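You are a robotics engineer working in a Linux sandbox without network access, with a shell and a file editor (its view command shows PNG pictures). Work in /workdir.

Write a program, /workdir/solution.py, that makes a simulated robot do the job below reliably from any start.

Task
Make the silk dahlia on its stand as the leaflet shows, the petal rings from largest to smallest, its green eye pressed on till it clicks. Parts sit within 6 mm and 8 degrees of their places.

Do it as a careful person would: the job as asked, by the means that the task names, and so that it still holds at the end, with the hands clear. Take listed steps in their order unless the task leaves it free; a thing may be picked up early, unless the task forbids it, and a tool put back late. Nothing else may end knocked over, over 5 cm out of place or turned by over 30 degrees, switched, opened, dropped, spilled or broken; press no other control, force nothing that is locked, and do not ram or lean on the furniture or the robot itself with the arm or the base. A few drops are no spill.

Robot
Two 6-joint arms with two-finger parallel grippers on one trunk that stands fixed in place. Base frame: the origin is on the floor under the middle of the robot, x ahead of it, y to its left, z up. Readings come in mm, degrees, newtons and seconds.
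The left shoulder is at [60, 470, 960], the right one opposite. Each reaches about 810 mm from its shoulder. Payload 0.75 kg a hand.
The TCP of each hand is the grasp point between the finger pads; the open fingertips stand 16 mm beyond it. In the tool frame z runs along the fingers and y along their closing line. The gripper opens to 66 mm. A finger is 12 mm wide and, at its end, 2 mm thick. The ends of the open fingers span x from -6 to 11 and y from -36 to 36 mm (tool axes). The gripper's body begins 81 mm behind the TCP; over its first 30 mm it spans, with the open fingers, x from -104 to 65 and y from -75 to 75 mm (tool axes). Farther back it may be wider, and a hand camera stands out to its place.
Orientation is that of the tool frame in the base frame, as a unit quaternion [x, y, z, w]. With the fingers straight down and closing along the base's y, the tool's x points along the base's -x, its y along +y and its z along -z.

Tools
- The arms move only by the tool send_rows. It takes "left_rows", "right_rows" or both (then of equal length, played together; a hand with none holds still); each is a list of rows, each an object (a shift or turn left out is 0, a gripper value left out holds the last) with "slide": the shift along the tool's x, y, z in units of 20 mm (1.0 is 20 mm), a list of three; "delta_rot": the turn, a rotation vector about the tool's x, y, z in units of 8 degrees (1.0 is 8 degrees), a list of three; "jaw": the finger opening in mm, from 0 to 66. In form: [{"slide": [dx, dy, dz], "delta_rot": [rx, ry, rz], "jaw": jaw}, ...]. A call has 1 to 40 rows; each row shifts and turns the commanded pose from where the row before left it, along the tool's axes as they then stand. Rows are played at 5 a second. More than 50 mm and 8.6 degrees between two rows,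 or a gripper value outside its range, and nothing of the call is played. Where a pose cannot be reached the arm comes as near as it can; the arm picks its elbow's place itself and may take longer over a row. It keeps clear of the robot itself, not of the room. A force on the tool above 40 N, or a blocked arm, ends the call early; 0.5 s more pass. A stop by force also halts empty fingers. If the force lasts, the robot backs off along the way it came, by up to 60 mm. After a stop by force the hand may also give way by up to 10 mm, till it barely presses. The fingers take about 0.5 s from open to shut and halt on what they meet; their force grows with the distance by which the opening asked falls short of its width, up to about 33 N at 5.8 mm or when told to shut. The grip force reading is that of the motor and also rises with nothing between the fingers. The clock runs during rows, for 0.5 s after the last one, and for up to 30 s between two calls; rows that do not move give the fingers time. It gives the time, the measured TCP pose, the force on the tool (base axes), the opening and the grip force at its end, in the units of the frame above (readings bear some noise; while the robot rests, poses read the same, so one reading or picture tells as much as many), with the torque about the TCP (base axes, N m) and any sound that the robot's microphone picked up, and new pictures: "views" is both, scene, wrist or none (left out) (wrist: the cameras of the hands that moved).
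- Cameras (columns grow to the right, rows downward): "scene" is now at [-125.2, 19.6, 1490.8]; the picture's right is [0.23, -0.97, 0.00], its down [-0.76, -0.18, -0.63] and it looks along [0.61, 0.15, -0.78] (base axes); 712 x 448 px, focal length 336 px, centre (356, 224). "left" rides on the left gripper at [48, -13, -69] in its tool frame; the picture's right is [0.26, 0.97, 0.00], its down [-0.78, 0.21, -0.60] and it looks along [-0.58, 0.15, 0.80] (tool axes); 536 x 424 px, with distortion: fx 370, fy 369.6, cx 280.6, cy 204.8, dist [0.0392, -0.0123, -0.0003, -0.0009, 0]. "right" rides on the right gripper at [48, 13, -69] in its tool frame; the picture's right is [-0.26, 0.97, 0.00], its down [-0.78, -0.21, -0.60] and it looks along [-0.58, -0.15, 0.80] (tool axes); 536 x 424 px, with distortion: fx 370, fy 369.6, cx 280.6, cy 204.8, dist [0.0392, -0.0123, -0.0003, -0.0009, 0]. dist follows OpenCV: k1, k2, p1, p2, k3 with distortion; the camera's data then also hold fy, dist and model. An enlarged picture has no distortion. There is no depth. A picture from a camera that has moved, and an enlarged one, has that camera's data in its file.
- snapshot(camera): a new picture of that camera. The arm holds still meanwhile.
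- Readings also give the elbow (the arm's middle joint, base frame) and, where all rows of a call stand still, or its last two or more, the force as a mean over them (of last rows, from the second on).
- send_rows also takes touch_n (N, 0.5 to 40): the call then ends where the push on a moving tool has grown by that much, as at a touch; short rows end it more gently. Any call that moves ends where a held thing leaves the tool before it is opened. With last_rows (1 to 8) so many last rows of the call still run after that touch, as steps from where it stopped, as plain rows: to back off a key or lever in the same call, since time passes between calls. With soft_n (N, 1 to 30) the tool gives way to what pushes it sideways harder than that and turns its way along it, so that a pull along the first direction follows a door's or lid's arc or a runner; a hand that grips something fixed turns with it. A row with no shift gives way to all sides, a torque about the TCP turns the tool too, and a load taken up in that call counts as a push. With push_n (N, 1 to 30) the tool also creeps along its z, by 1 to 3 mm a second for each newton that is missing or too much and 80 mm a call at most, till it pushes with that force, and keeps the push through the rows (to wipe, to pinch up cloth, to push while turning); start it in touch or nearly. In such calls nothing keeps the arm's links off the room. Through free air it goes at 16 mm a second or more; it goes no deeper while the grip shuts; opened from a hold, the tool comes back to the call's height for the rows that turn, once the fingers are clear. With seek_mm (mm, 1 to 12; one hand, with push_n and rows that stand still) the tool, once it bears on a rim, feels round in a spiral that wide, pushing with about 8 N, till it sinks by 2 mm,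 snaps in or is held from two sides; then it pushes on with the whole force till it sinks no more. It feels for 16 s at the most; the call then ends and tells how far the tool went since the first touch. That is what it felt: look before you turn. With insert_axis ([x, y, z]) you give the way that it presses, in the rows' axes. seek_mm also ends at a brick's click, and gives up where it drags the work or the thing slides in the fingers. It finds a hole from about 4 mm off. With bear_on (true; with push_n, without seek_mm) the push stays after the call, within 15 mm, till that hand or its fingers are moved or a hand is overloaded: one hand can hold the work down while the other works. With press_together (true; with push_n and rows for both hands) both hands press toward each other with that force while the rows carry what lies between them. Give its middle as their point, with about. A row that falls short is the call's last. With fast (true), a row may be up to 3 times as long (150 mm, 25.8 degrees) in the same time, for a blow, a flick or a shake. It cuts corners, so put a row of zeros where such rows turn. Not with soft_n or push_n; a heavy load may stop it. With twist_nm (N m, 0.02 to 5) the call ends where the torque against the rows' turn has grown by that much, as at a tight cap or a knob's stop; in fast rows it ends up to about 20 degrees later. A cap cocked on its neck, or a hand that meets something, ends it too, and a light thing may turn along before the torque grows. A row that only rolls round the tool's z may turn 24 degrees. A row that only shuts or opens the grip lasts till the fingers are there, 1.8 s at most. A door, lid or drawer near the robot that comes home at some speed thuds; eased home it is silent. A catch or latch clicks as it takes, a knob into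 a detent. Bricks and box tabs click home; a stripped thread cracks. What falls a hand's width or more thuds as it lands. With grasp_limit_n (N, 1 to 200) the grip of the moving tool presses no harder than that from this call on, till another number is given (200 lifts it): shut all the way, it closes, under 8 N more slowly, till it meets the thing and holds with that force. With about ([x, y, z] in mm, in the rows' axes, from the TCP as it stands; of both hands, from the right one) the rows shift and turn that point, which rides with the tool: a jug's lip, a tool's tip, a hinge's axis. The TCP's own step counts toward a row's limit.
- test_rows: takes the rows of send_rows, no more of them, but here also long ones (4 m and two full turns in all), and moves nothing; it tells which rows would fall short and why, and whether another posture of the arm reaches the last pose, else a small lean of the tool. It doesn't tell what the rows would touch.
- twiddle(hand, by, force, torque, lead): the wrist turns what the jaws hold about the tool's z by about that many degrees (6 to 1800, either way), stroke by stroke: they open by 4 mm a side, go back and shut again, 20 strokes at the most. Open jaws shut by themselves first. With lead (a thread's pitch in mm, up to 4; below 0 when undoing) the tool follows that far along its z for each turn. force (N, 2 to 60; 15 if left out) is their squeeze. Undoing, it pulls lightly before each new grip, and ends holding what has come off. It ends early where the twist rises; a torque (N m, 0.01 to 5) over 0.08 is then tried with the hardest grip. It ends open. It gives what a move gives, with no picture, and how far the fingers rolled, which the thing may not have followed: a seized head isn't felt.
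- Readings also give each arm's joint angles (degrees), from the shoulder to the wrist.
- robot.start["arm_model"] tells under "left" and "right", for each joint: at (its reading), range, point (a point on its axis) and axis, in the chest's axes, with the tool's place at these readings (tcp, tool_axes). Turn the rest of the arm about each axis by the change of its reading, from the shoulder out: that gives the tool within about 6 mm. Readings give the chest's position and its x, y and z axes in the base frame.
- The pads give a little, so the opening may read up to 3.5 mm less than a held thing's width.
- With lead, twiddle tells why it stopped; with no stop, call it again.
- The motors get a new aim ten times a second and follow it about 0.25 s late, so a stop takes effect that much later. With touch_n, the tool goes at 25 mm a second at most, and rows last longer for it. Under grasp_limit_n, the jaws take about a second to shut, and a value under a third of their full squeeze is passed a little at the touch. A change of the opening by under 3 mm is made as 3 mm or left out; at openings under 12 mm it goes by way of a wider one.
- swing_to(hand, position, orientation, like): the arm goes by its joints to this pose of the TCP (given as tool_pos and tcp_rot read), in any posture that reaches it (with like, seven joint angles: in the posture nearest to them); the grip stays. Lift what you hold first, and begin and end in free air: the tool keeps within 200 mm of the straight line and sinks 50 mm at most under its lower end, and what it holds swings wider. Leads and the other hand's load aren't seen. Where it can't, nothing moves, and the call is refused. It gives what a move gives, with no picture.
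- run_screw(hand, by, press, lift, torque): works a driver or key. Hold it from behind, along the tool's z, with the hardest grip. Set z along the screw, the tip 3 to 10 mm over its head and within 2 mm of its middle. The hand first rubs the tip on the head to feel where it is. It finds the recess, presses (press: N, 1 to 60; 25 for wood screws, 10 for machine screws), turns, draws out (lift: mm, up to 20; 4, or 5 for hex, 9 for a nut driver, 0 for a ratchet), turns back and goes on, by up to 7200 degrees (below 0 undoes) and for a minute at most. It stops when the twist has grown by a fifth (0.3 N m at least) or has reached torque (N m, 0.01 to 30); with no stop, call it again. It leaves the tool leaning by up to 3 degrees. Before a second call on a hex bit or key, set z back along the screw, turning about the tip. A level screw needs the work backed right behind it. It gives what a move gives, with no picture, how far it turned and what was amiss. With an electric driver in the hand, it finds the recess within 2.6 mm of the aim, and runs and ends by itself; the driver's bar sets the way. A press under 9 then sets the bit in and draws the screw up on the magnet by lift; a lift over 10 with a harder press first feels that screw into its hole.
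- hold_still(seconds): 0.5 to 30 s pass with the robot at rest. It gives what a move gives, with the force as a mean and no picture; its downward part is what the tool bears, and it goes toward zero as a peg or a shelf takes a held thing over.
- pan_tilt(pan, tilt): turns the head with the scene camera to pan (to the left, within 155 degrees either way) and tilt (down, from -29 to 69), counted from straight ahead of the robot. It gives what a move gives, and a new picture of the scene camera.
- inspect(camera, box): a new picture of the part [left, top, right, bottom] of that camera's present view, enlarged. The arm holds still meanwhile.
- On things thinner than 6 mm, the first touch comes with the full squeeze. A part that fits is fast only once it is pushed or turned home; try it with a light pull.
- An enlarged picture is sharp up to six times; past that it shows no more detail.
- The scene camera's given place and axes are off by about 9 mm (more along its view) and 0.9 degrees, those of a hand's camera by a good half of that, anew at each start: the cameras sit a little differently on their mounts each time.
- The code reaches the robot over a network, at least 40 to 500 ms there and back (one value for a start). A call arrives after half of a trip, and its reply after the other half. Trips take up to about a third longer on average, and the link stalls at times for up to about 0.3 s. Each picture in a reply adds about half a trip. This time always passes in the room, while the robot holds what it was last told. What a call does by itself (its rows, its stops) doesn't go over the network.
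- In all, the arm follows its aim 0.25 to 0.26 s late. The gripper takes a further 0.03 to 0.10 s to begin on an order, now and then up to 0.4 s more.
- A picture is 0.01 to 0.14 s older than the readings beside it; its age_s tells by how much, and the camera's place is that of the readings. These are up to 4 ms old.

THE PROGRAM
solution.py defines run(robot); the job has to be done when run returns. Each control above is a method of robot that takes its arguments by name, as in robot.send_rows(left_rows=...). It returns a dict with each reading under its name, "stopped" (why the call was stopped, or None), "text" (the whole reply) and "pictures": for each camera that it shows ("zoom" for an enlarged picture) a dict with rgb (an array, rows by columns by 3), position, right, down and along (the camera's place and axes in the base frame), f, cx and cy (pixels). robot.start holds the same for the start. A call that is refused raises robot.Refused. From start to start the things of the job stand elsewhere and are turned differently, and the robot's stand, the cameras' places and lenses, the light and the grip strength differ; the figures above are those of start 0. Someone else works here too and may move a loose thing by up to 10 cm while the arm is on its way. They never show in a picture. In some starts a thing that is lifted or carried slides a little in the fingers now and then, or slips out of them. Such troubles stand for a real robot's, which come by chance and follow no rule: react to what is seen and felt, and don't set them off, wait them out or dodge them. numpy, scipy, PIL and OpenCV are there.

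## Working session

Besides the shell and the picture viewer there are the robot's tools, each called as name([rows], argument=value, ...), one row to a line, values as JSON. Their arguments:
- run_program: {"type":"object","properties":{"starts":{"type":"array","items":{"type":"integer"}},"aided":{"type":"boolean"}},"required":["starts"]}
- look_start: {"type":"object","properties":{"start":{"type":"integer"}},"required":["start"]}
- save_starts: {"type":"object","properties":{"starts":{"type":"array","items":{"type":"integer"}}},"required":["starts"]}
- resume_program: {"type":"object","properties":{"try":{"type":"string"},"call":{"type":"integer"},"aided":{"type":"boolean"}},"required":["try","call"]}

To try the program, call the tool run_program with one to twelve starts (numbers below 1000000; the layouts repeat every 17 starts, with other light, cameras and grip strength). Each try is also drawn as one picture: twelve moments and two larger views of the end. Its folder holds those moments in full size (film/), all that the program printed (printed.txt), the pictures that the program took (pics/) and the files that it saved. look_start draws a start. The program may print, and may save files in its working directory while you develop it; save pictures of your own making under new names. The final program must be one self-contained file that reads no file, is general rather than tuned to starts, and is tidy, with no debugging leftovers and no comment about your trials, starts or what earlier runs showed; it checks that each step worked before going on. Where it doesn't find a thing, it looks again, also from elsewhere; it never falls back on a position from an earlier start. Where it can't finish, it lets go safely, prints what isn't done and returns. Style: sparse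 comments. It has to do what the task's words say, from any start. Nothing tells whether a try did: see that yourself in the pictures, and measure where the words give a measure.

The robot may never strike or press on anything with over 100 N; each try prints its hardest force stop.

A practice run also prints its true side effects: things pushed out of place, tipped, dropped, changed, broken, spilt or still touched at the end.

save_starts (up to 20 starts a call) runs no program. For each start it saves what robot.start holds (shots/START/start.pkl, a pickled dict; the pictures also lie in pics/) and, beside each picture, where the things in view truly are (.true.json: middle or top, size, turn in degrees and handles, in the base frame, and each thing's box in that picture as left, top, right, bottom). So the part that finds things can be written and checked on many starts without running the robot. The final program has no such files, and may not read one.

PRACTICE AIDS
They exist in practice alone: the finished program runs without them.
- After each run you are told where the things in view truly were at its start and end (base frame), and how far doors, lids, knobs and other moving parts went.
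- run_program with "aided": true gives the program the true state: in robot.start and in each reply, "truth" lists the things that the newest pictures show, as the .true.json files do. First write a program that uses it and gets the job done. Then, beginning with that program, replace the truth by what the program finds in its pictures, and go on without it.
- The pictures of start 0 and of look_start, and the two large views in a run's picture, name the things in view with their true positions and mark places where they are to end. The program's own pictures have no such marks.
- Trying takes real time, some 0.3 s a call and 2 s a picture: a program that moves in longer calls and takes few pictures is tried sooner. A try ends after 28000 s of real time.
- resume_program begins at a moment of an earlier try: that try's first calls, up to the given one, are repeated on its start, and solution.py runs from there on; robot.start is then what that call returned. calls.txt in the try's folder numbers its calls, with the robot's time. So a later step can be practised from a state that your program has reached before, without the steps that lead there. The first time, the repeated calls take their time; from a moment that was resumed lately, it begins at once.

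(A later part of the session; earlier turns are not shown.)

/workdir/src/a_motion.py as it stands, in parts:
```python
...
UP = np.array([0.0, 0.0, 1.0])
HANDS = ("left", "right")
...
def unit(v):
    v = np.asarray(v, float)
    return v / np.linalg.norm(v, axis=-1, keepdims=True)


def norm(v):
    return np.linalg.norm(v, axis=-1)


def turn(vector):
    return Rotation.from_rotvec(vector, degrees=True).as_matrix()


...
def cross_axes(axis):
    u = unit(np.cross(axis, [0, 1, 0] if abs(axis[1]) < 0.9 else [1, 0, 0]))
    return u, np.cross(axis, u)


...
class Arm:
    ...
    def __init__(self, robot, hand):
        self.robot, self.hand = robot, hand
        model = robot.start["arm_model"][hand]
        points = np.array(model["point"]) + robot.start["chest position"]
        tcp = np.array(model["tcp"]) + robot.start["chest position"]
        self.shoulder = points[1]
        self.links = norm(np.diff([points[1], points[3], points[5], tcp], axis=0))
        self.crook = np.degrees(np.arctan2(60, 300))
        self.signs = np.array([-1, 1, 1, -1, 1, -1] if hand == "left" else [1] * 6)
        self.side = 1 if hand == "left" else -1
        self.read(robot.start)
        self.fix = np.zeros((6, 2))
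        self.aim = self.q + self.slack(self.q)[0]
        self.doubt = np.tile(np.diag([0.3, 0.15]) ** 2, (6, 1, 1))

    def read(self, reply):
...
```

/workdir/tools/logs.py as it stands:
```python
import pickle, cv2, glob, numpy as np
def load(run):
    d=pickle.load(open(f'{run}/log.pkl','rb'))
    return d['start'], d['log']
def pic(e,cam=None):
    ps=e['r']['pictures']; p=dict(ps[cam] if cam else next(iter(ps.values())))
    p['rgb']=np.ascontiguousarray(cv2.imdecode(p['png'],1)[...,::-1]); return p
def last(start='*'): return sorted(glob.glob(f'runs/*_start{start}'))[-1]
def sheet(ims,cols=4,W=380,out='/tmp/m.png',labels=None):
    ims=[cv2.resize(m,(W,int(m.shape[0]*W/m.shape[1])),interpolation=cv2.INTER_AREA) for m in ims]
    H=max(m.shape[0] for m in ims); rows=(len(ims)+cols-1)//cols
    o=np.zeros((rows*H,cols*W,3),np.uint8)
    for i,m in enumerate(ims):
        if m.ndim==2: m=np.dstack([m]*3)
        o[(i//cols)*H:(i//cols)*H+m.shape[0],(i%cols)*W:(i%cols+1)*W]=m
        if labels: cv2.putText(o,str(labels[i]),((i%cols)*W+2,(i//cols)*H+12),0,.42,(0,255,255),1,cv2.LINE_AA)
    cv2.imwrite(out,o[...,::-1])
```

run_program(starts=[1,4,13,14], aided=true)

```text
start 1: the program ran to its end; ended at 144 s after 145 calls; force stops 0; side effects: none; picture: runs/013_start1/film.png
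truly, at the start (base frame, mm): flower stand middle [397.0, -22.0, 760.0], turned 150.0 degrees; dahlia stem middle [570.0, -413.0, 837.0], turned -90.0 degrees; dahlia leaf collar middle [532.0, -295.0, 757.0], turned -90.0 degrees; dahlia leaf collar middle [599.0, -295.0, 757.0], turned -90.0 degrees; dahlia calyx middle [464.0, -254.0, 754.0], turned -90.0 degrees; petal ring middle [564.0, 324.0, 754.0], turned -108.0 degrees; petal ring middle [366.0, 146.0, 758.0], turned -164.0 degrees; petal ring middle [299.0, 351.0, 757.0], turned -160.0 degrees; petal ring middle [561.0, 175.0, 761.0], turned -135.0 degrees; petal ring middle [349.0, -265.0, 762.0], turned 27.0 degrees; petal ring middle [418.0, -447.0, 760.0], turned 105.0 degrees; stamen crown middle [523.0, -434.0, 755.0], turned 156.0 degrees; flower eye middle [593.0, -478.0, 747.0], turned -56.0 degrees; dahlia trimmings board middle [483.0, -334.0, 757.0], turned -90.0 degrees; dahlia parts board middle [452.0, 232.0, 747.0], turned -93.0 degrees
truly, at the end (base frame, mm): flower stand middle [397.0, -22.0, 760.0], turned 150.0 degrees; dahlia stem middle [570.0, -413.0, 837.0], turned -90.0 degrees; dahlia leaf collar middle [532.0, -295.0, 757.0], turned -90.0 degrees; dahlia leaf collar middle [599.0, -295.0, 757.0], turned -90.0 degrees; dahlia calyx middle [464.0, -254.0, 754.0], turned -90.0 degrees; petal ring middle [564.0, 324.0, 754.0], turned -108.0 degrees; petal ring middle [366.0, 146.0, 758.0], turned -164.0 degrees; petal ring middle [299.0, 351.0, 757.0], turned -160.0 degrees; petal ring middle [561.0, 175.0, 761.0], turned -135.0 degrees; petal ring middle [349.0, -265.0, 762.0], turned 27.0 degrees; petal ring middle [418.0, -447.0, 760.0], turned 105.0 degrees; stamen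 crown middle [523.0, -434.0, 755.0], turned 156.0 degrees; flower eye middle [593.0, -478.0, 747.0], turned -56.0 degrees; dahlia trimmings board middle [483.0, -334.0, 757.0], turned -90.0 degrees
flower stand 2 [39.98 51.41 60.46 37.03 72.24 77.02] [ 1.49 -3.44 -5.08]
dahlia stem 0 [-8.51 33.76 57.29 34.93 91.15 86.52] [-2.5  -1.6   4.57]
END calls 145 cpu 4

start 4: the program ran to its end; ended at 251 s after 154 calls; force stops 0; side effects: none; picture: runs/013_start4/film.png
truly, at the start (base frame, mm): flower stand middle [424.0, 56.0, 760.0], turned -79.0 degrees; dahlia stem middle [552.0, -358.0, 837.0], turned -90.0 degrees; dahlia leaf collar middle [331.0, -198.0, 757.0], turned -51.0 degrees; dahlia leaf collar middle [629.0, -363.0, 750.0], turned 121.0 degrees; dahlia calyx middle [499.0, -215.0, 754.0], turned -71.0 degrees; petal ring middle [497.0, 380.0, 754.0], turned -93.0 degrees; petal ring middle [308.0, 212.0, 758.0], turned 86.0 degrees; petal ring middle [322.0, 419.0, 760.0], turned -175.0 degrees; petal ring middle [446.0, 226.0, 761.0], turned 35.0 degrees; petal ring middle [592.0, -167.0, 762.0], turned -107.0 degrees; petal ring middle [377.0, -298.0, 760.0], turned -77.0 degrees; stamen crown middle [534.0, -398.0, 755.0], turned -158.0 degrees; flower eye middle [480.0, -369.0, 755.0], turned 17.0 degrees; dahlia trimmings board middle [465.0, -280.0, 757.0], turned -90.0 degrees; dahlia parts board middle [446.0, 306.0, 747.0], turned -93.0 degrees
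truly, at the end (base frame, mm): flower stand middle [424.0, 56.0, 760.0], turned -79.0 degrees; dahlia stem middle [552.0, -358.0, 837.0], turned -90.0 degrees; dahlia leaf collar middle [331.0, -198.0, 757.0], turned -51.0 degrees; dahlia leaf collar middle [629.0, -363.0, 750.0], turned 121.0 degrees; dahlia calyx middle [499.0, -215.0, 754.0], turned -71.0 degrees; petal ring middle [497.0, 380.0, 754.0], turned -93.0 degrees; petal ring middle [308.0, 212.0, 758.0], turned 86.0 degrees; petal ring middle [322.0, 419.0, 760.0], turned -175.0 degrees; petal ring middle [446.0, 226.0, 761.0], turned 35.0 degrees; petal ring middle [592.0, -167.0, 762.0], turned -107.0 degrees; petal ring middle [377.0, -298.0, 760.0], turned -77.0 degrees; stamen crown middle [534.0, -398.0, 755.0], turned -158.0 degrees; flower eye middle [480.0, -369.0, 755.0], turned 17.0 degrees; dahlia parts board middle [446.0, 306.0, 747.0], turned -93.0 degrees
flower stand 2 [-35.46  51.59  60.14 -36.32  74.87 -73.6 ] [ 5.59  4.24 -0.98]
petal ring 2 [ 23.03  44.01  79.08  35.82  31.26 121.25] [-3.34 -1.35 -4.08]
END calls 154 cpu 4

start 13: the program ran to its end; ended at 205 s after 154 calls; force stops 0; side effects: none; picture: runs/013_start13/film.png
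truly, at the start (base frame, mm): flower stand middle [378.0, 20.0, 760.0], turned -20.0 degrees; dahlia stem middle [502.0, -308.0, 837.0], turned -90.0 degrees; dahlia leaf collar middle [463.0, -190.0, 757.0], turned -90.0 degrees; dahlia leaf collar middle [579.0, -160.0, 751.0], turned 91.0 degrees; dahlia calyx middle [255.0, -353.0, 749.0], turned -8.0 degrees; petal ring middle [530.0, 423.0, 754.0], turned 68.0 degrees; petal ring middle [381.0, 241.0, 758.0], turned -79.0 degrees; petal ring middle [363.0, 373.0, 760.0], turned 116.0 degrees; petal ring middle [516.0, 252.0, 761.0], turned -79.0 degrees; petal ring middle [295.0, -112.0, 762.0], turned 135.0 degrees; petal ring middle [296.0, -227.0, 760.0], turned 45.0 degrees; stamen crown middle [536.0, -264.0, 755.0], turned 96.0 degrees; flower eye middle [310.0, -297.0, 755.0], turned 57.0 degrees; dahlia trimmings board middle [415.0, -230.0, 757.0], turned -90.0 degrees; dahlia parts board middle [419.0, 311.0, 747.0], turned -79.0 degrees
truly, at the end (base frame, mm): flower stand middle [378.0, 20.0, 760.0], turned -20.0 degrees; dahlia stem middle [502.0, -308.0, 837.0], turned -90.0 degrees; dahlia leaf collar middle [463.0, -190.0, 757.0], turned -90.0 degrees; dahlia leaf collar middle [579.0, -160.0, 751.0], turned 91.0 degrees; dahlia calyx middle [255.0, -353.0, 749.0], turned -8.0 degrees; petal ring middle [530.0, 423.0, 754.0], turned 68.0 degrees; petal ring middle [381.0, 241.0, 758.0], turned -79.0 degrees; petal ring middle [363.0, 373.0, 760.0], turned 116.0 degrees; petal ring middle [516.0, 252.0, 761.0], turned -79.0 degrees; petal ring middle [295.0, -112.0, 762.0], turned 135.0 degrees; petal ring middle [296.0, -227.0, 760.0], turned 45.0 degrees; stamen crown middle [536.0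, -264.0, 755.0], turned 96.0 degrees; flower eye middle [310.0, -297.0, 755.0], turned 57.0 degrees; dahlia parts board middle [419.0, 311.0, 747.0], turned -79.0 degrees
END calls 154 cpu 4

start 14: the program ran to its end; ended at 187 s after 155 calls; force stops 0; side effects: none; picture: runs/013_start14/film.png
truly, at the start (base frame, mm): flower stand middle [392.0, 73.0, 760.0], turned 16.0 degrees; dahlia stem middle [552.0, -258.0, 837.0], turned -90.0 degrees; dahlia leaf collar middle [327.0, -309.0, 749.0], turned -4.0 degrees; dahlia leaf collar middle [593.0, -151.0, 757.0], turned 114.0 degrees; dahlia calyx middle [497.0, -93.0, 754.0], turned -120.0 degrees; petal ring middle [599.0, 510.0, 754.0], turned -91.0 degrees; petal ring middle [384.0, 259.0, 754.0], turned -108.0 degrees; petal ring middle [335.0, 464.0, 760.0], turned -133.0 degrees; petal ring middle [581.0, 309.0, 761.0], turned 169.0 degrees; petal ring middle [303.0, -124.0, 756.0], turned 54.0 degrees; petal ring middle [360.0, -225.0, 760.0], turned -90.0 degrees; stamen crown middle [459.0, -305.0, 752.0], turned -174.0 degrees; flower eye middle [600.0, -277.0, 755.0], turned 94.0 degrees; dahlia trimmings board middle [465.0, -180.0, 757.0], turned -90.0 degrees
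truly, at the end (base frame, mm): flower stand middle [392.0, 73.0, 760.0], turned 16.0 degrees; dahlia stem middle [552.0, -258.0, 837.0], turned -90.0 degrees; dahlia leaf collar middle [327.0, -309.0, 749.0], turned -4.0 degrees; dahlia leaf collar middle [593.0, -151.0, 757.0], turned 114.0 degrees; dahlia calyx middle [497.0, -93.0, 754.0], turned -120.0 degrees; petal ring middle [599.0, 510.0, 754.0], turned -91.0 degrees; petal ring middle [384.0, 259.0, 754.0], turned -108.0 degrees; petal ring middle [335.0, 464.0, 760.0], turned -133.0 degrees; petal ring middle [581.0, 309.0, 761.0], turned 169.0 degrees; petal ring middle [303.0, -124.0, 756.0], turned 54.0 degrees; petal ring middle [360.0, -225.0, 760.0], turned -90.0 degrees; stamen crown middle [459.0, -305.0, 752.0], turned -174.0 degrees; flower eye middle [600.0, -277.0, 755.0], turned 94.0 degrees; dahlia parts board middle [474.0, 396.0, 747.0], turned -86.0 degrees
END calls 155 cpu 4
```

```bash
cd /workdir; python3 - <<'EOF'
import sys; sys.path.insert(0,'tools')
from logs import *
ims=[];lab=[]
for s in (1,4,13):
    st,L=load(last(s))
    for e in L:
        if e['tag'] and e['tag'][0]=='finger' and e['call']=='inspect': ims.append(pic(e)['rgb']); lab.append(f"{s} {e['tag'][1:4]}")
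sheet(ims,4,400,labels=lab)
EOF
```

```text
(no output)
```

View /tmp/m.png

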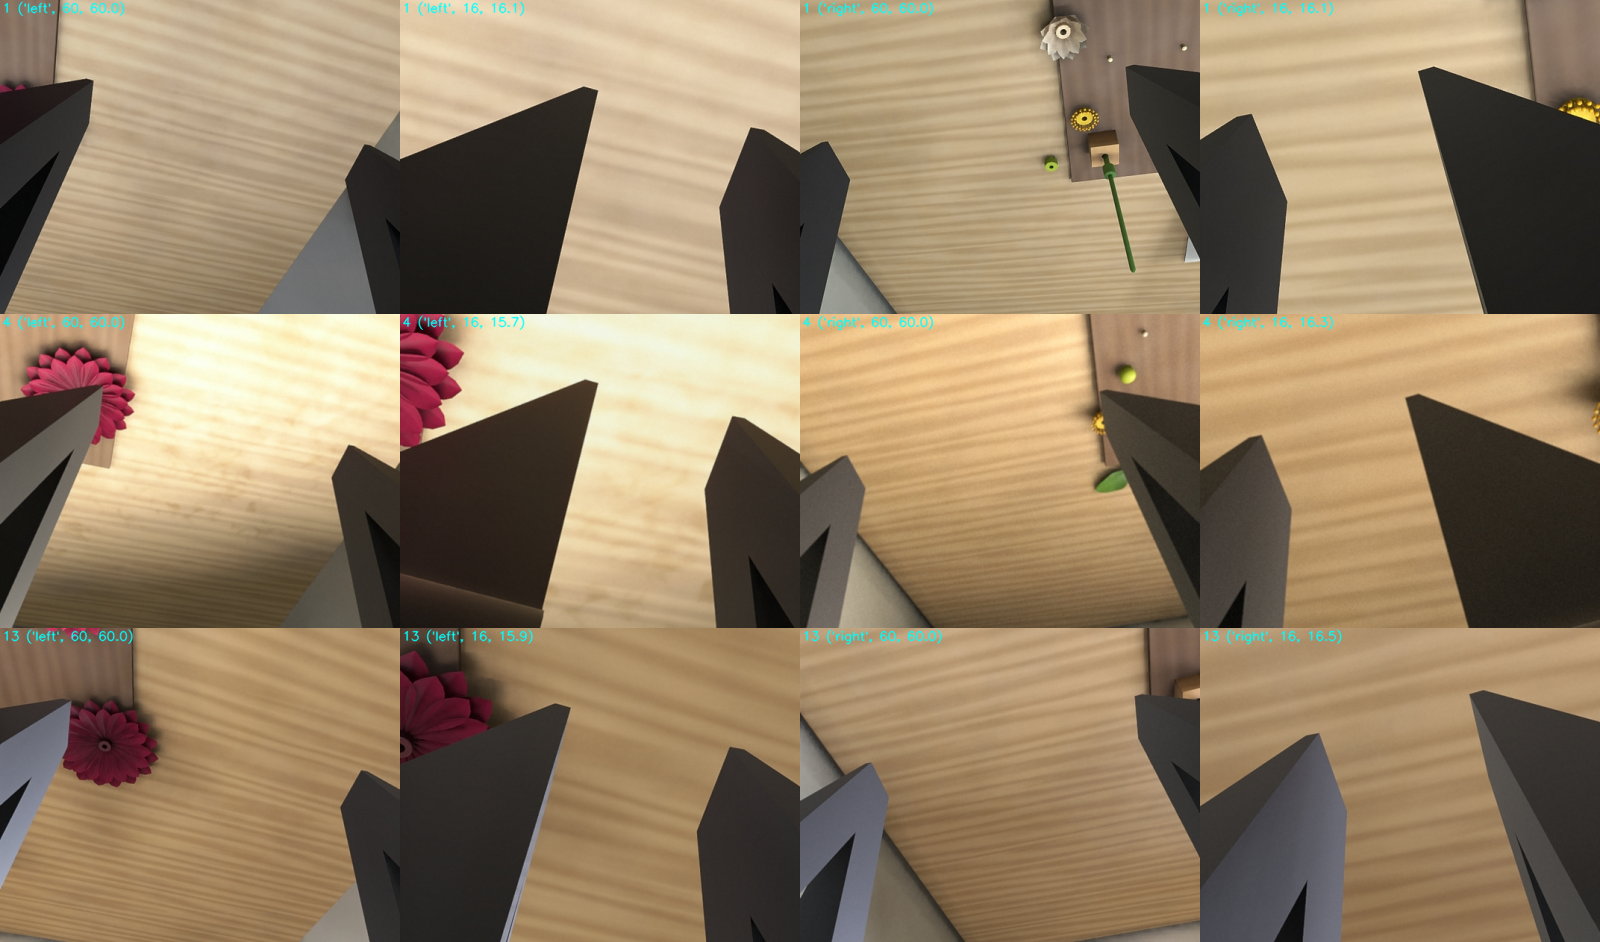

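```bash
cd /workdir; cat > src/c_view.py <<'EOF'


class View:
    """A picture with its pinhole camera."""

    def __init__(self, pic):
        self.eye = np.array(pic["position"], float)
        self.axes = np.array([pic["right"], pic["down"], pic["along"]], float)
        self.f, self.middle = pic["f"], np.array([pic["cx"], pic["cy"]])
        rgb = pic["rgb"]
        if "dist" in pic:
            K = np.array([[self.f, 0, pic["cx"]], [0, self.f, pic["cy"]], [0, 0, 1]])
            rgb = cv2.undistort(rgb, K, np.array(pic["dist"], float))
        self.rgb = cv2.GaussianBlur(rgb.astype(np.float32), (0, 0), 0.8)
        self.size = np.array(rgb.shape[1::-1])

    def depth(self, points):
        return (points - self.eye) @ self.axes[2]

    def project(self, points):
        local = (np.asarray(points) - self.eye) @ self.axes.T
        return self.middle + self.f * local[..., :2] / local[..., 2:]

    def ray(self, pixels):
        local = (np.asarray(pixels) - self.middle) / self.f
        return local @ self.axes[:2] + self.axes[2]

    def on_plane(self, pixels, point, normal=UP):
        ray = self.ray(pixels)
        return self.eye + ray * ((point - self.eye) @ normal / (ray @ normal))[..., None]

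    def shows(self, pixels):
        return ((pixels > 1) & (pixels < self.size - 1)).all(-1)

    def colours(self, pixels, image=None):
        grid = (pixels - 0.5).astype(np.float32).reshape(len(pixels), -1, 2)
        image = self.rgb if image is None else image
        found = cv2.remap(image, grid, None, cv2.INTER_LINEAR, borderMode=cv2.BORDER_REPLICATE)
        return found.reshape(pixels.shape[:-1] + image.shape[2:])

    def box(self, points, border=0.0):
        """The box round these points, for an enlarged picture."""
        pixels = self.project(points)
        low, high = pixels.min(0) - border, pixels.max(0) + border
        half = np.minimum(((high - low) / self.size).max(), 1) * self.size / 2
        middle = np.clip((low + high) / 2, half, self.size - half)
        return np.r_[middle - half, middle + half].tolist()

    def edges(self, pixels, normals, reach, image=None):
        """Offset and strength of the sharpest colour step along each normal."""
        steps = np.arange(-reach - 1, reach + 1.01, 0.5)
        strip = self.colours(pixels[:, None] + normals[:, None] * steps[:, None], image)
        slope = norm(strip[:, 4:] - strip[:, :-4]) / 2
        peak = np.clip(slope.argmax(1), 1, slope.shape[1] - 2)
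        a, b, c = (slope[np.arange(len(peak)), peak + k] for k in (-1, 0, 1))
        offset = steps[peak + 2] + 0.25 * np.clip((a - c) / np.minimum(a - 2 * b + c, -1e-6), -2, 2)
        return offset, b * ((b >= a) & (b >= c) & self.shows(pixels))


def fit_outline(views, outline, x, reaches, prior=None, least=1.5):
    """Adjust x till outline(x, view) -> (pixels, normals) lies on edges; also gives the share that does."""
    x = np.array(x, float)
    for reach in reaches:
        marks = []
        for view in views:
            pixels, normals = outline(x, view)
            offset, strength = view.edges(pixels, normals, reach)
            marks.append((pixels + normals * offset[:, None], normals, strength > least))

        def misses(y):
            return np.concatenate([np.sum((outline(y, view)[0] - pixels) * normals, 1)[good]
                                   for view, (pixels, normals, good) in zip(views, marks)])

        def errors(y):
            miss = misses(y) / max(0.4, reach / 8)
            return np.r_[np.sign(miss) * np.sqrt(np.log1p(miss ** 2)), prior(y) if prior else [], 1e-3 * (y - x)]

        x = least_squares(errors, x, max_nfev=12, diff_step=None, xtol=1e-4, ftol=1e-4).x
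    return x, np.sum(np.abs(misses(x)) < 0.9) / sum(len(mark[2]) for mark in marks)


def line_outline(view, starts, ends, count):
    a, b = view.project(starts), view.project(ends)
    pixels = a[:, None] + (b - a)[:, None] * ((np.arange(count) + 0.5) / count)[:, None]
    normals = unit(b - a)[:, ::-1] * [1, -1]
    return pixels.reshape(-1, 2), np.repeat(normals, count, 0)


def circle(centre, axis, radius, count=48):
    u, v = cross_axes(axis)
    a = np.arange(count)[:, None] * 2 * np.pi / count
    return centre + radius * (u * np.cos(a) + v * np.sin(a))


def circle_outline(view, centre, axis, radius, count=48):
    pixels = view.project(circle(centre, axis, radius, count))
    return pixels, unit(np.roll(pixels, -1, 0) - np.roll(pixels, 1, 0))[:, ::-1] * [1, -1]
EOF
cat > tools/env.py <<'EOF'
import sys,glob; sys.path.insert(0,'/workdir/tools')
from logs import *
for f in sorted(glob.glob('/workdir/src/[a-z]_*.py')): exec(compile(open(f).read(),f,'exec'))
np.set_printoptions(precision=2,suppress=True,linewidth=200)
def draw(view,pts=(),col=(0,255,255),im=None,r=1):
    im=np.clip(view.rgb,0,255).astype(np.uint8) if im is None else im
    for u in pts:
        if np.isfinite(u).all() and abs(u).max()<1e4: cv2.circle(im,(int((u[0]-.5)*16),int((u[1]-.5)*16)),int(r*16),col,-1,cv2.LINE_AA,4)
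    return im
EOF
cat > /tmp/fing.py <<'EOF'
exec(open('tools/env.py').read())
D=[]
for s in (1,4,13,14):
    st,L=load(last(s))
    for h in HANDS:
        vs=[]
        for e in L:
            if e['tag'] and e['tag'][0]=='finger' and e['call']=='inspect' and e['tag'][1]==h:
                v=View(pic(e)); _,_,jaw,v.w,v.p,v.R=e['tag']; v.jaw=jaw; vs.append(v)
        D.append((s,h,vs))
def pts(sh,w,s):
    xa,xb,t,sa,sb,si,so,w0=sh; H=18
    y=w/2+w0
    return np.array([[xa,s*y,16],[xb,s*y,16],[xb,s*(y+t),16],[xa,s*(y+t),16],[xa+sa*H,s*(y+si*H),16-H],[xb-sb*H,s*(y+si*H),16-H],[xb-sb*H,s*(y+t+so*H),16-H],[xa+sa*H,s*(y+t+so*H),16-H]])
def outl(sh,x,v,topo=None):
    A=[];B=[]
    if not hasattr(v,'topo'): v.topo={}
    for s in (-1,1):
        P=v.p+(pts(sh,v.jaw,s)+x[:3])@(turn(x[3:6] if len(x)>3 else [0,0,0]).T)@v.R.T
        if s not in v.topo:
            h=cv2.convexHull(v.project(P).astype(np.float32),returnPoints=False).ravel()
            v.topo[s]=[(a,b) for a,b in zip(h,np.roll(h,-1)) if min(a,b)<4]
        A+=[P[a] for a,b in v.topo[s]];B+=[P[b] for a,b in v.topo[s]]
    return line_outline(v,np.array(A),np.array(B),12)
sh=np.array([5,-5,1.5,.25,.3,.08,.33,0]); X=[np.zeros(3) for d in D]
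for it,reach in enumerate((25,20,12,8,5,3,3)):
    M=[]
    for i,(s,h,vs) in enumerate(D):
        for v in vs: v.topo={}
        X[i],q=fit_outline(vs,lambda x,v:outl(sh,x,v),X[i],[reach])
        for v in vs:
            p,n=outl(sh,X[i],v); o,stg=v.edges(p,n,reach); M.append((i,v,p+n*o[:,None],n,stg>3))
    def res(y): return np.concatenate([((outl(y[:8],y[8:].reshape(-1,3)[i],v)[0]-p)*n).sum(1)[g] for i,v,p,n,g in M]+[[(y[0]+y[1])*10]])
    r=least_squares(res,np.r_[sh,np.ravel(X)],loss='cauchy',f_scale=max(.5,reach/6),max_nfev=15)
    sh=r.x[:8];X=list(r.x[8:].reshape(-1,3)); print(np.round(sh,3).tolist(),np.median(abs(r.fun)))
for x,(s,h,vs) in zip(X,D): print(s,h,x,vs[0].R.T@(vs[0].eye-vs[0].p),vs[1].topo)
sheet([draw(v,outl(sh,X[i],v)[0],r=1.5) for i in (0,3) for v in D[i][2]],4,400)
EOF
python3 /tmp/fing.py | sed 's/np.int32//g'
```

```text
[5.116, -4.385, 2.086, 0.211, 0.37, 0.113, 0.426, -0.061] 2.2863830190020824
[4.998, -5.01, 1.71, 0.189, 0.399, 0.118, 0.479, -0.053] 1.5345108903591285
[5.018, -5.018, 1.661, 0.176, 0.397, 0.115, 0.496, -0.062] 1.2028976661773494
[5.053, -5.053, 1.58, 0.161, 0.4, 0.115, 0.517, 0.016] 0.9053144478478075
[5.059, -5.059, 1.57, 0.158, 0.387, 0.114, 0.523, 0.049] 0.7189571610354573
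[5.023, -5.023, 1.607, 0.161, 0.386, 0.114, 0.513, 0.051] 0.4703839232289433
[5.027, -5.027, 1.599, 0.161, 0.383, 0.114, 0.514, 0.052] 0.481630788522853
1 left [ 3.51  6.21 -2.33] [ 48.56 -12.24 -70.34] {-1: [((0), (4)), ((7), (3)), ((3), (0))], 1: [((5), (1)), ((1), (0)), ((0), (3)), ((3), (7))]}
1 right [ 0.46 -0.9  -2.46] [ 48.17  12.61 -68.9 ] {-1: [((1), (5)), ((7), (3)), ((3), (0)), ((0), (1))], 1: [((5), (1)), ((1), (0)), ((0), (3)), ((3), (7))]}
4 left [-0.47  5.43  7.92] [ 47.17 -13.84 -70.72] {-1: [((0), (4)), ((7), (3)), ((3), (0))], 1: [((5), (1)), ((1), (0)), ((0), (3)), ((3), (7))]}
4 right [ 0.23 -5.98  5.36] [ 47.78  12.75 -68.56] {-1: [((1), (5)), ((7), (3)), ((3), (0)), ((0), (1))], 1: [((4), (0)), ((0), (3)), ((3), (7))]}
13 left [ 5.73  1.45 -7.29] [ 48.45 -13.28 -70.85] {-1: [((0), (1)), ((1), (5)), ((7), (3)), ((3), (0))], 1: [((5), (1)), ((1), (0)), ((0), (3)), ((3), (7))]}
13 right [1.75 0.82 3.31] [ 48.04  12.6  -69.18] {-1: [((1), (5)), ((7), (3)), ((3), (0)), ((0), (1))], 1: [((5), (1)), ((1), (0)), ((0), (3)), ((3), (7))]}
14 left [ 5.68  1.74 -4.58] [ 48.77 -12.5  -70.92] {-1: [((0), (1)), ((1), (5)), ((7), (3)), ((3), (0))], 1: [((5), (1)), ((1), (0)), ((0), (3)), ((3), (7))]}
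14 right [ 2.32 -3.07 -2.23] [ 48.08  12.81 -69.38] {-1: [((1), (5)), ((7), (3)), ((3), (0)), ((0), (1))], 1: [((5), (1)), ((1), (0)), ((0), (3)), ((3), (7))]}
```

View /tmp/m.png

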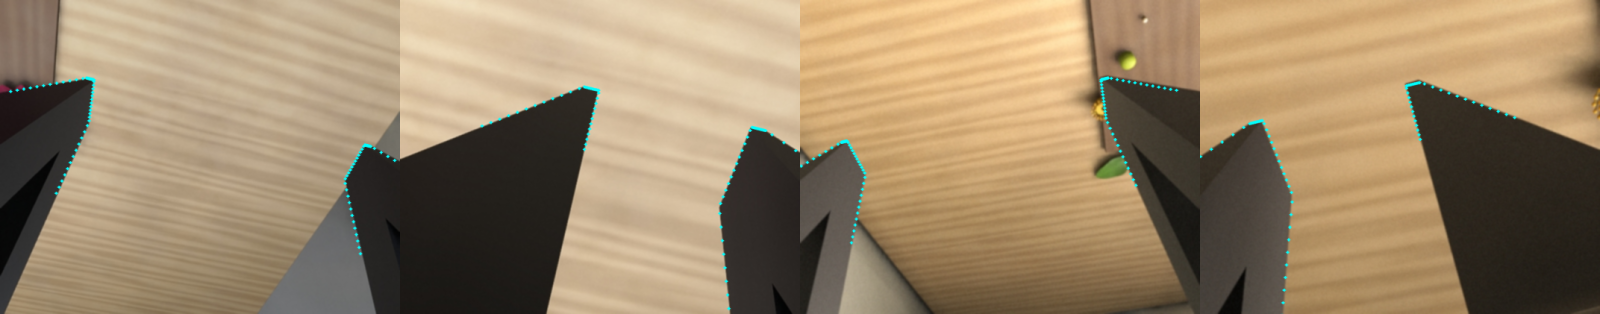

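```bash
cd /workdir && cat src/a_motion.py
```

```text
import cv2
import numpy as np
from scipy import ndimage
from scipy.optimize import least_squares
from scipy.spatial.transform import Rotation

UP = np.array([0.0, 0.0, 1.0])
HANDS = ("left", "right")


class Trouble(Exception):
    """A step did not work."""


def unit(v):
    v = np.asarray(v, float)
    return v / np.linalg.norm(v, axis=-1, keepdims=True)


def norm(v):
    return np.linalg.norm(v, axis=-1)


def turn(vector):
    return Rotation.from_rotvec(vector, degrees=True).as_matrix()


def turn_of(matrix):
    return Rotation.from_matrix(matrix).as_rotvec(degrees=True)


def angle(a, b):
    return np.degrees(np.arccos(np.clip(np.sum(unit(a) * unit(b), -1), -1, 1)))


def turn_onto(a, b):
    axis = np.cross(a, b)
    return turn(unit(axis) * angle(a, b)) if norm(axis) > 1e-9 else np.eye(3)


def heading(degrees):
    a = np.radians(degrees)
    return np.stack([np.cos(a), np.sin(a), np.zeros_like(a)], -1)


def across(v, axis):
    return v - np.sum(v * axis, -1, keepdims=True) * axis


def cross_axes(axis):
    u = unit(np.cross(axis, [0, 1, 0] if abs(axis[1]) < 0.9 else [1, 0, 0]))
    return u, np.cross(axis, u)


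def leaning(axis, toward, lean):
    """Tool axes with the fingers leaning off -axis and the hand camera on top."""
    toward = unit(across(toward, axis))
    c, s = np.cos(np.radians(lean)), np.sin(np.radians(lean))
    x, z = toward * c + axis * s, toward * s - axis * c
    return np.stack([x, np.cross(z, x), z], -1)


class Arm:
    """Kinematics, and moves that allow for the sag and friction of the joints."""

    LOW = np.array([-170, -100, 16, -168, -100, -170.0])
    HIGH = np.array([170, 67, 170, 168, 120, 170.0])

    def __init__(self, robot, hand):
        self.robot, self.hand = robot, hand
        model = robot.start["arm_model"][hand]
        points = np.array(model["point"]) + robot.start["chest position"]
        tcp = np.array(model["tcp"]) + robot.start["chest position"]
        self.shoulder = points[1]
        self.links = norm(np.diff([points[1], points[3], points[5], tcp], axis=0))
        self.crook = np.degrees(np.arctan2(60, 300))
        self.signs = np.array([-1, 1, 1, -1, 1, -1] if hand == "left" else [1] * 6)
        self.side = 1 if hand == "left" else -1
        self.read(robot.start)
        self.fix = np.zeros((6, 2))
        self.aim = self.q + self.slack(self.q)[0]
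        self.doubt = np.tile(np.diag([0.3, 0.15]) ** 2, (6, 1, 1))

    def read(self, reply):
        name = self.hand + "_"
        self.reply = reply
        self.p = np.array(reply[name + "tool_pos"], float)
        self.R = Rotation.from_quat(reply[name + "tcp_rot"]).as_matrix()
        self.width = reply[name + "gripper_width"]
        self.force = np.array(reply[name + "contact_force"], float)
        joints = np.array(reply[name + "joint angles"])[[0, 1, 3, 4, 5, 6]] * self.signs
        self.q = self.ik(self.p, self.R, joints)

    def chain(self, q):
        """Elbow, wrist, TCP and tool axes."""
        q = np.asarray(q, float)
        out = heading(q[..., 0])
        upper, fore = np.radians(q[..., 1:2] + self.crook), np.radians(q[..., 1:2] + q[..., 2:3])
        elbow = self.shoulder + self.links[0] * (out * np.sin(upper) + UP * np.cos(upper))
        wrist = elbow + self.links[1] * (out * np.sin(fore) + UP * np.cos(fore))
        R = self.forearm(q[..., 0], q[..., 1] + q[..., 2])
        R = R @ Rotation.from_euler("ZYZ", q[..., 3:], degrees=True).as_matrix()
        return elbow, wrist, wrist + self.links[2] * R[..., 2], R

    @staticmethod
    def forearm(waist, slope):
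        return Rotation.from_euler("ZY", np.stack([waist, slope], -1), degrees=True).as_matrix()

    def fk(self, q):
        return self.chain(q)[2:]

    def ik(self, p, R, near=None):
        """Joint angles, elbow up; out of reach the elbow comes out straight."""
        a, b, c = self.links
        w = p - c * R[..., 2] - self.shoulder
        far = np.minimum(norm(w), a + b - 1e-6)
        waist = np.degrees(np.arctan2(w[..., 1], w[..., 0]))
        slope = np.degrees(np.arctan2(norm(w[..., :2]), w[..., 2]))
        upper = slope - np.degrees(np.arccos(np.clip((a * a + far * far - b * b) / (2 * a * far), -1, 1)))
        fore = slope + np.degrees(np.arccos(np.clip((b * b + far * far - a * a) / (2 * b * far), -1, 1)))
        M = np.swapaxes(self.forearm(waist, fore), -1, -2) @ R
        wrist = np.degrees([np.arctan2(M[..., 1, 2], M[..., 0, 2]), np.arccos(np.clip(M[..., 2, 2], -1, 1)),
                            np.arctan2(M[..., 2, 1], -M[..., 2, 0])])
        q = np.stack([waist, upper - self.crook, fore - upper + self.crook, *wrist], -1)
        if near is None:
            return q
        both = np.array([q, q * [1, 1, 1, 1, -1, 1] + [0, 0, 0, 180, 0, 180]])
        both = near + (both - near + 180) % 360 - 180
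        return both[np.argmin(norm(both - near))]

    def margin(self, q):
        return np.minimum(q - self.LOW, self.HIGH - q).min(-1)

    def slack(self, q):
        """Sag and half the friction band of each joint, in degrees of command."""
        load = norm((self.chain(q)[1] - self.shoulder)[:2]) / 420
        sag = np.array([0, -load, -0.5 * np.sin(np.radians(q[1] + q[2])), 0, -0.05, 0])
        band = np.array([0.12, 0.35 + 0.38 * load, 0.43, 0.2, 0.2, 0.22])
        return sag + self.fix[:, 0], np.maximum(band + self.fix[:, 1], 0.03)

    def send(self, aims, jaw=None, rest=1, **options):
        rows = []
        p0, R0 = self.fk(self.aim)
        for aim in aims:
            p1, R1 = self.fk(aim)
            rows.append({"slide": (R0.T @ (p1 - p0) / 20).tolist(), "delta_rot": (turn_of(R0.T @ R1) / 8).tolist()})
            p0, R0, self.aim = p1, R1, np.array(aim)
        rows += [{} for _ in range(rest)]
        if jaw is not None:
            rows[0]["jaw"] = float(np.clip(jaw, 0, 66))
        for first in range(0, len(rows), 40):
            self.read(self.robot.send_rows(**{self.hand + "_rows": rows[first:first + 40]}, **options))
            if self.reply["stopped"]:
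                self.aim = self.q + self.slack(self.q)[0]
                self.doubt[:, 0, 0] += 1
                break
        return self.reply["stopped"]

    def follow(self, path, jaw=None, learn=True, **options):
        """Go through joint angles; each joint's command leads by its friction."""
        start, path = self.q, np.array(path)
        ways = np.diff(np.vstack([start, path]), axis=0)
        ways = np.clip(ways * len(path) / [0.03, 0.03, 0.04, 0.1, 0.1, 0.1], -1, 1)
        aims = []
        for q, way in zip([start, *path], [ways[0], *ways]):
            sag, band = self.slack(q)
            aims.append(q + sag + band * way)
        steps = [self.aim]
        for aim in aims:
            (p0, R0), (p1, R1) = self.fk(steps[-1]), self.fk(aim)
            parts = int(max(norm(p1 - p0) / 45, norm(turn_of(R0.T @ R1)) / 8.2)) + 1
            steps += list(np.linspace(steps[-1], aim, parts + 1)[1:])
        stopped = self.send(steps[1:], jaw, **options)
        if learn and not stopped:
            self.learn(path[-1] - self.q, ways[-1], norm(path[-1] - start))
        return stopped

    def learn(self, short, way, travel):
        noise = np.array([0.1, 0.1, 0.18, 0.4, 0.3, 0.4]) ** 2
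        for j in range(6):
            self.doubt[j] += np.diag([0.03 ** 2 + min(0.008 * travel, 0.3) ** 2, 0.01 ** 2])
            if abs(way[j]) == 1:
                h = np.array([1, way[j]])
                gain = self.doubt[j] @ h / (h @ self.doubt[j] @ h + noise[j])
                self.fix[j] += gain * np.clip(short[j], -2, 2)
                self.doubt[j] -= np.outer(gain, h @ self.doubt[j])

    def line(self, p, R, step):
        spin = turn_of(R @ self.R.T)
        count = int(max(norm(p - self.p) / step, norm(spin) / 6)) + 1
        path = [self.q]
        for s in np.arange(1, count + 1) / count:
            path.append(self.ik(self.p + (p - self.p) * s, turn(spin * s) @ self.R, path[-1]))
        return np.array(path[1:])

    def move(self, p, R=None, step=20, **options):
        path = self.line(np.asarray(p, float), self.R if R is None else R, step)
        if self.margin(path).min() < -3.5:
            raise Trouble("a pose is out of reach")
        return self.follow(path, **options)

    def settle(self, p, R, within, tries=4, point=np.zeros(3), step=10):
        """Bring a point of the tool to where the pose (p, R) has it."""
        goal = p + R @ point
        for _ in range(tries):
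            twisted = norm(turn_of(R @ self.R.T)) > 0.9
            if norm(self.p + self.R @ point - goal) < within and not twisted:
                return True
            axes = R if twisted else self.R
            self.move(goal - axes @ point, axes, step)
        return norm(self.p + self.R @ point - goal) < within

    def arc(self, start, goal):
        (p0, R0), (p1, R1) = self.fk(start), self.fk(goal)
        count = int(max(norm(p1 - p0) / 35, np.abs(goal - start).max() / 7)) + 1
        return np.linspace(start, goal, count + 1)[1:]

    def swing(self, q):
        p, R = self.fk(q)
        self.read(self.robot.swing_to(hand=self.hand, position=p.tolist(),
                                      orientation=Rotation.from_matrix(R).as_quat().tolist(),
                                      like=np.insert(q * self.signs, 2, 0).tolist()))
        self.aim = np.array(q, float)

    def grip(self, jaw, **options):
        return self.send([], jaw, rest=2, **options)
```

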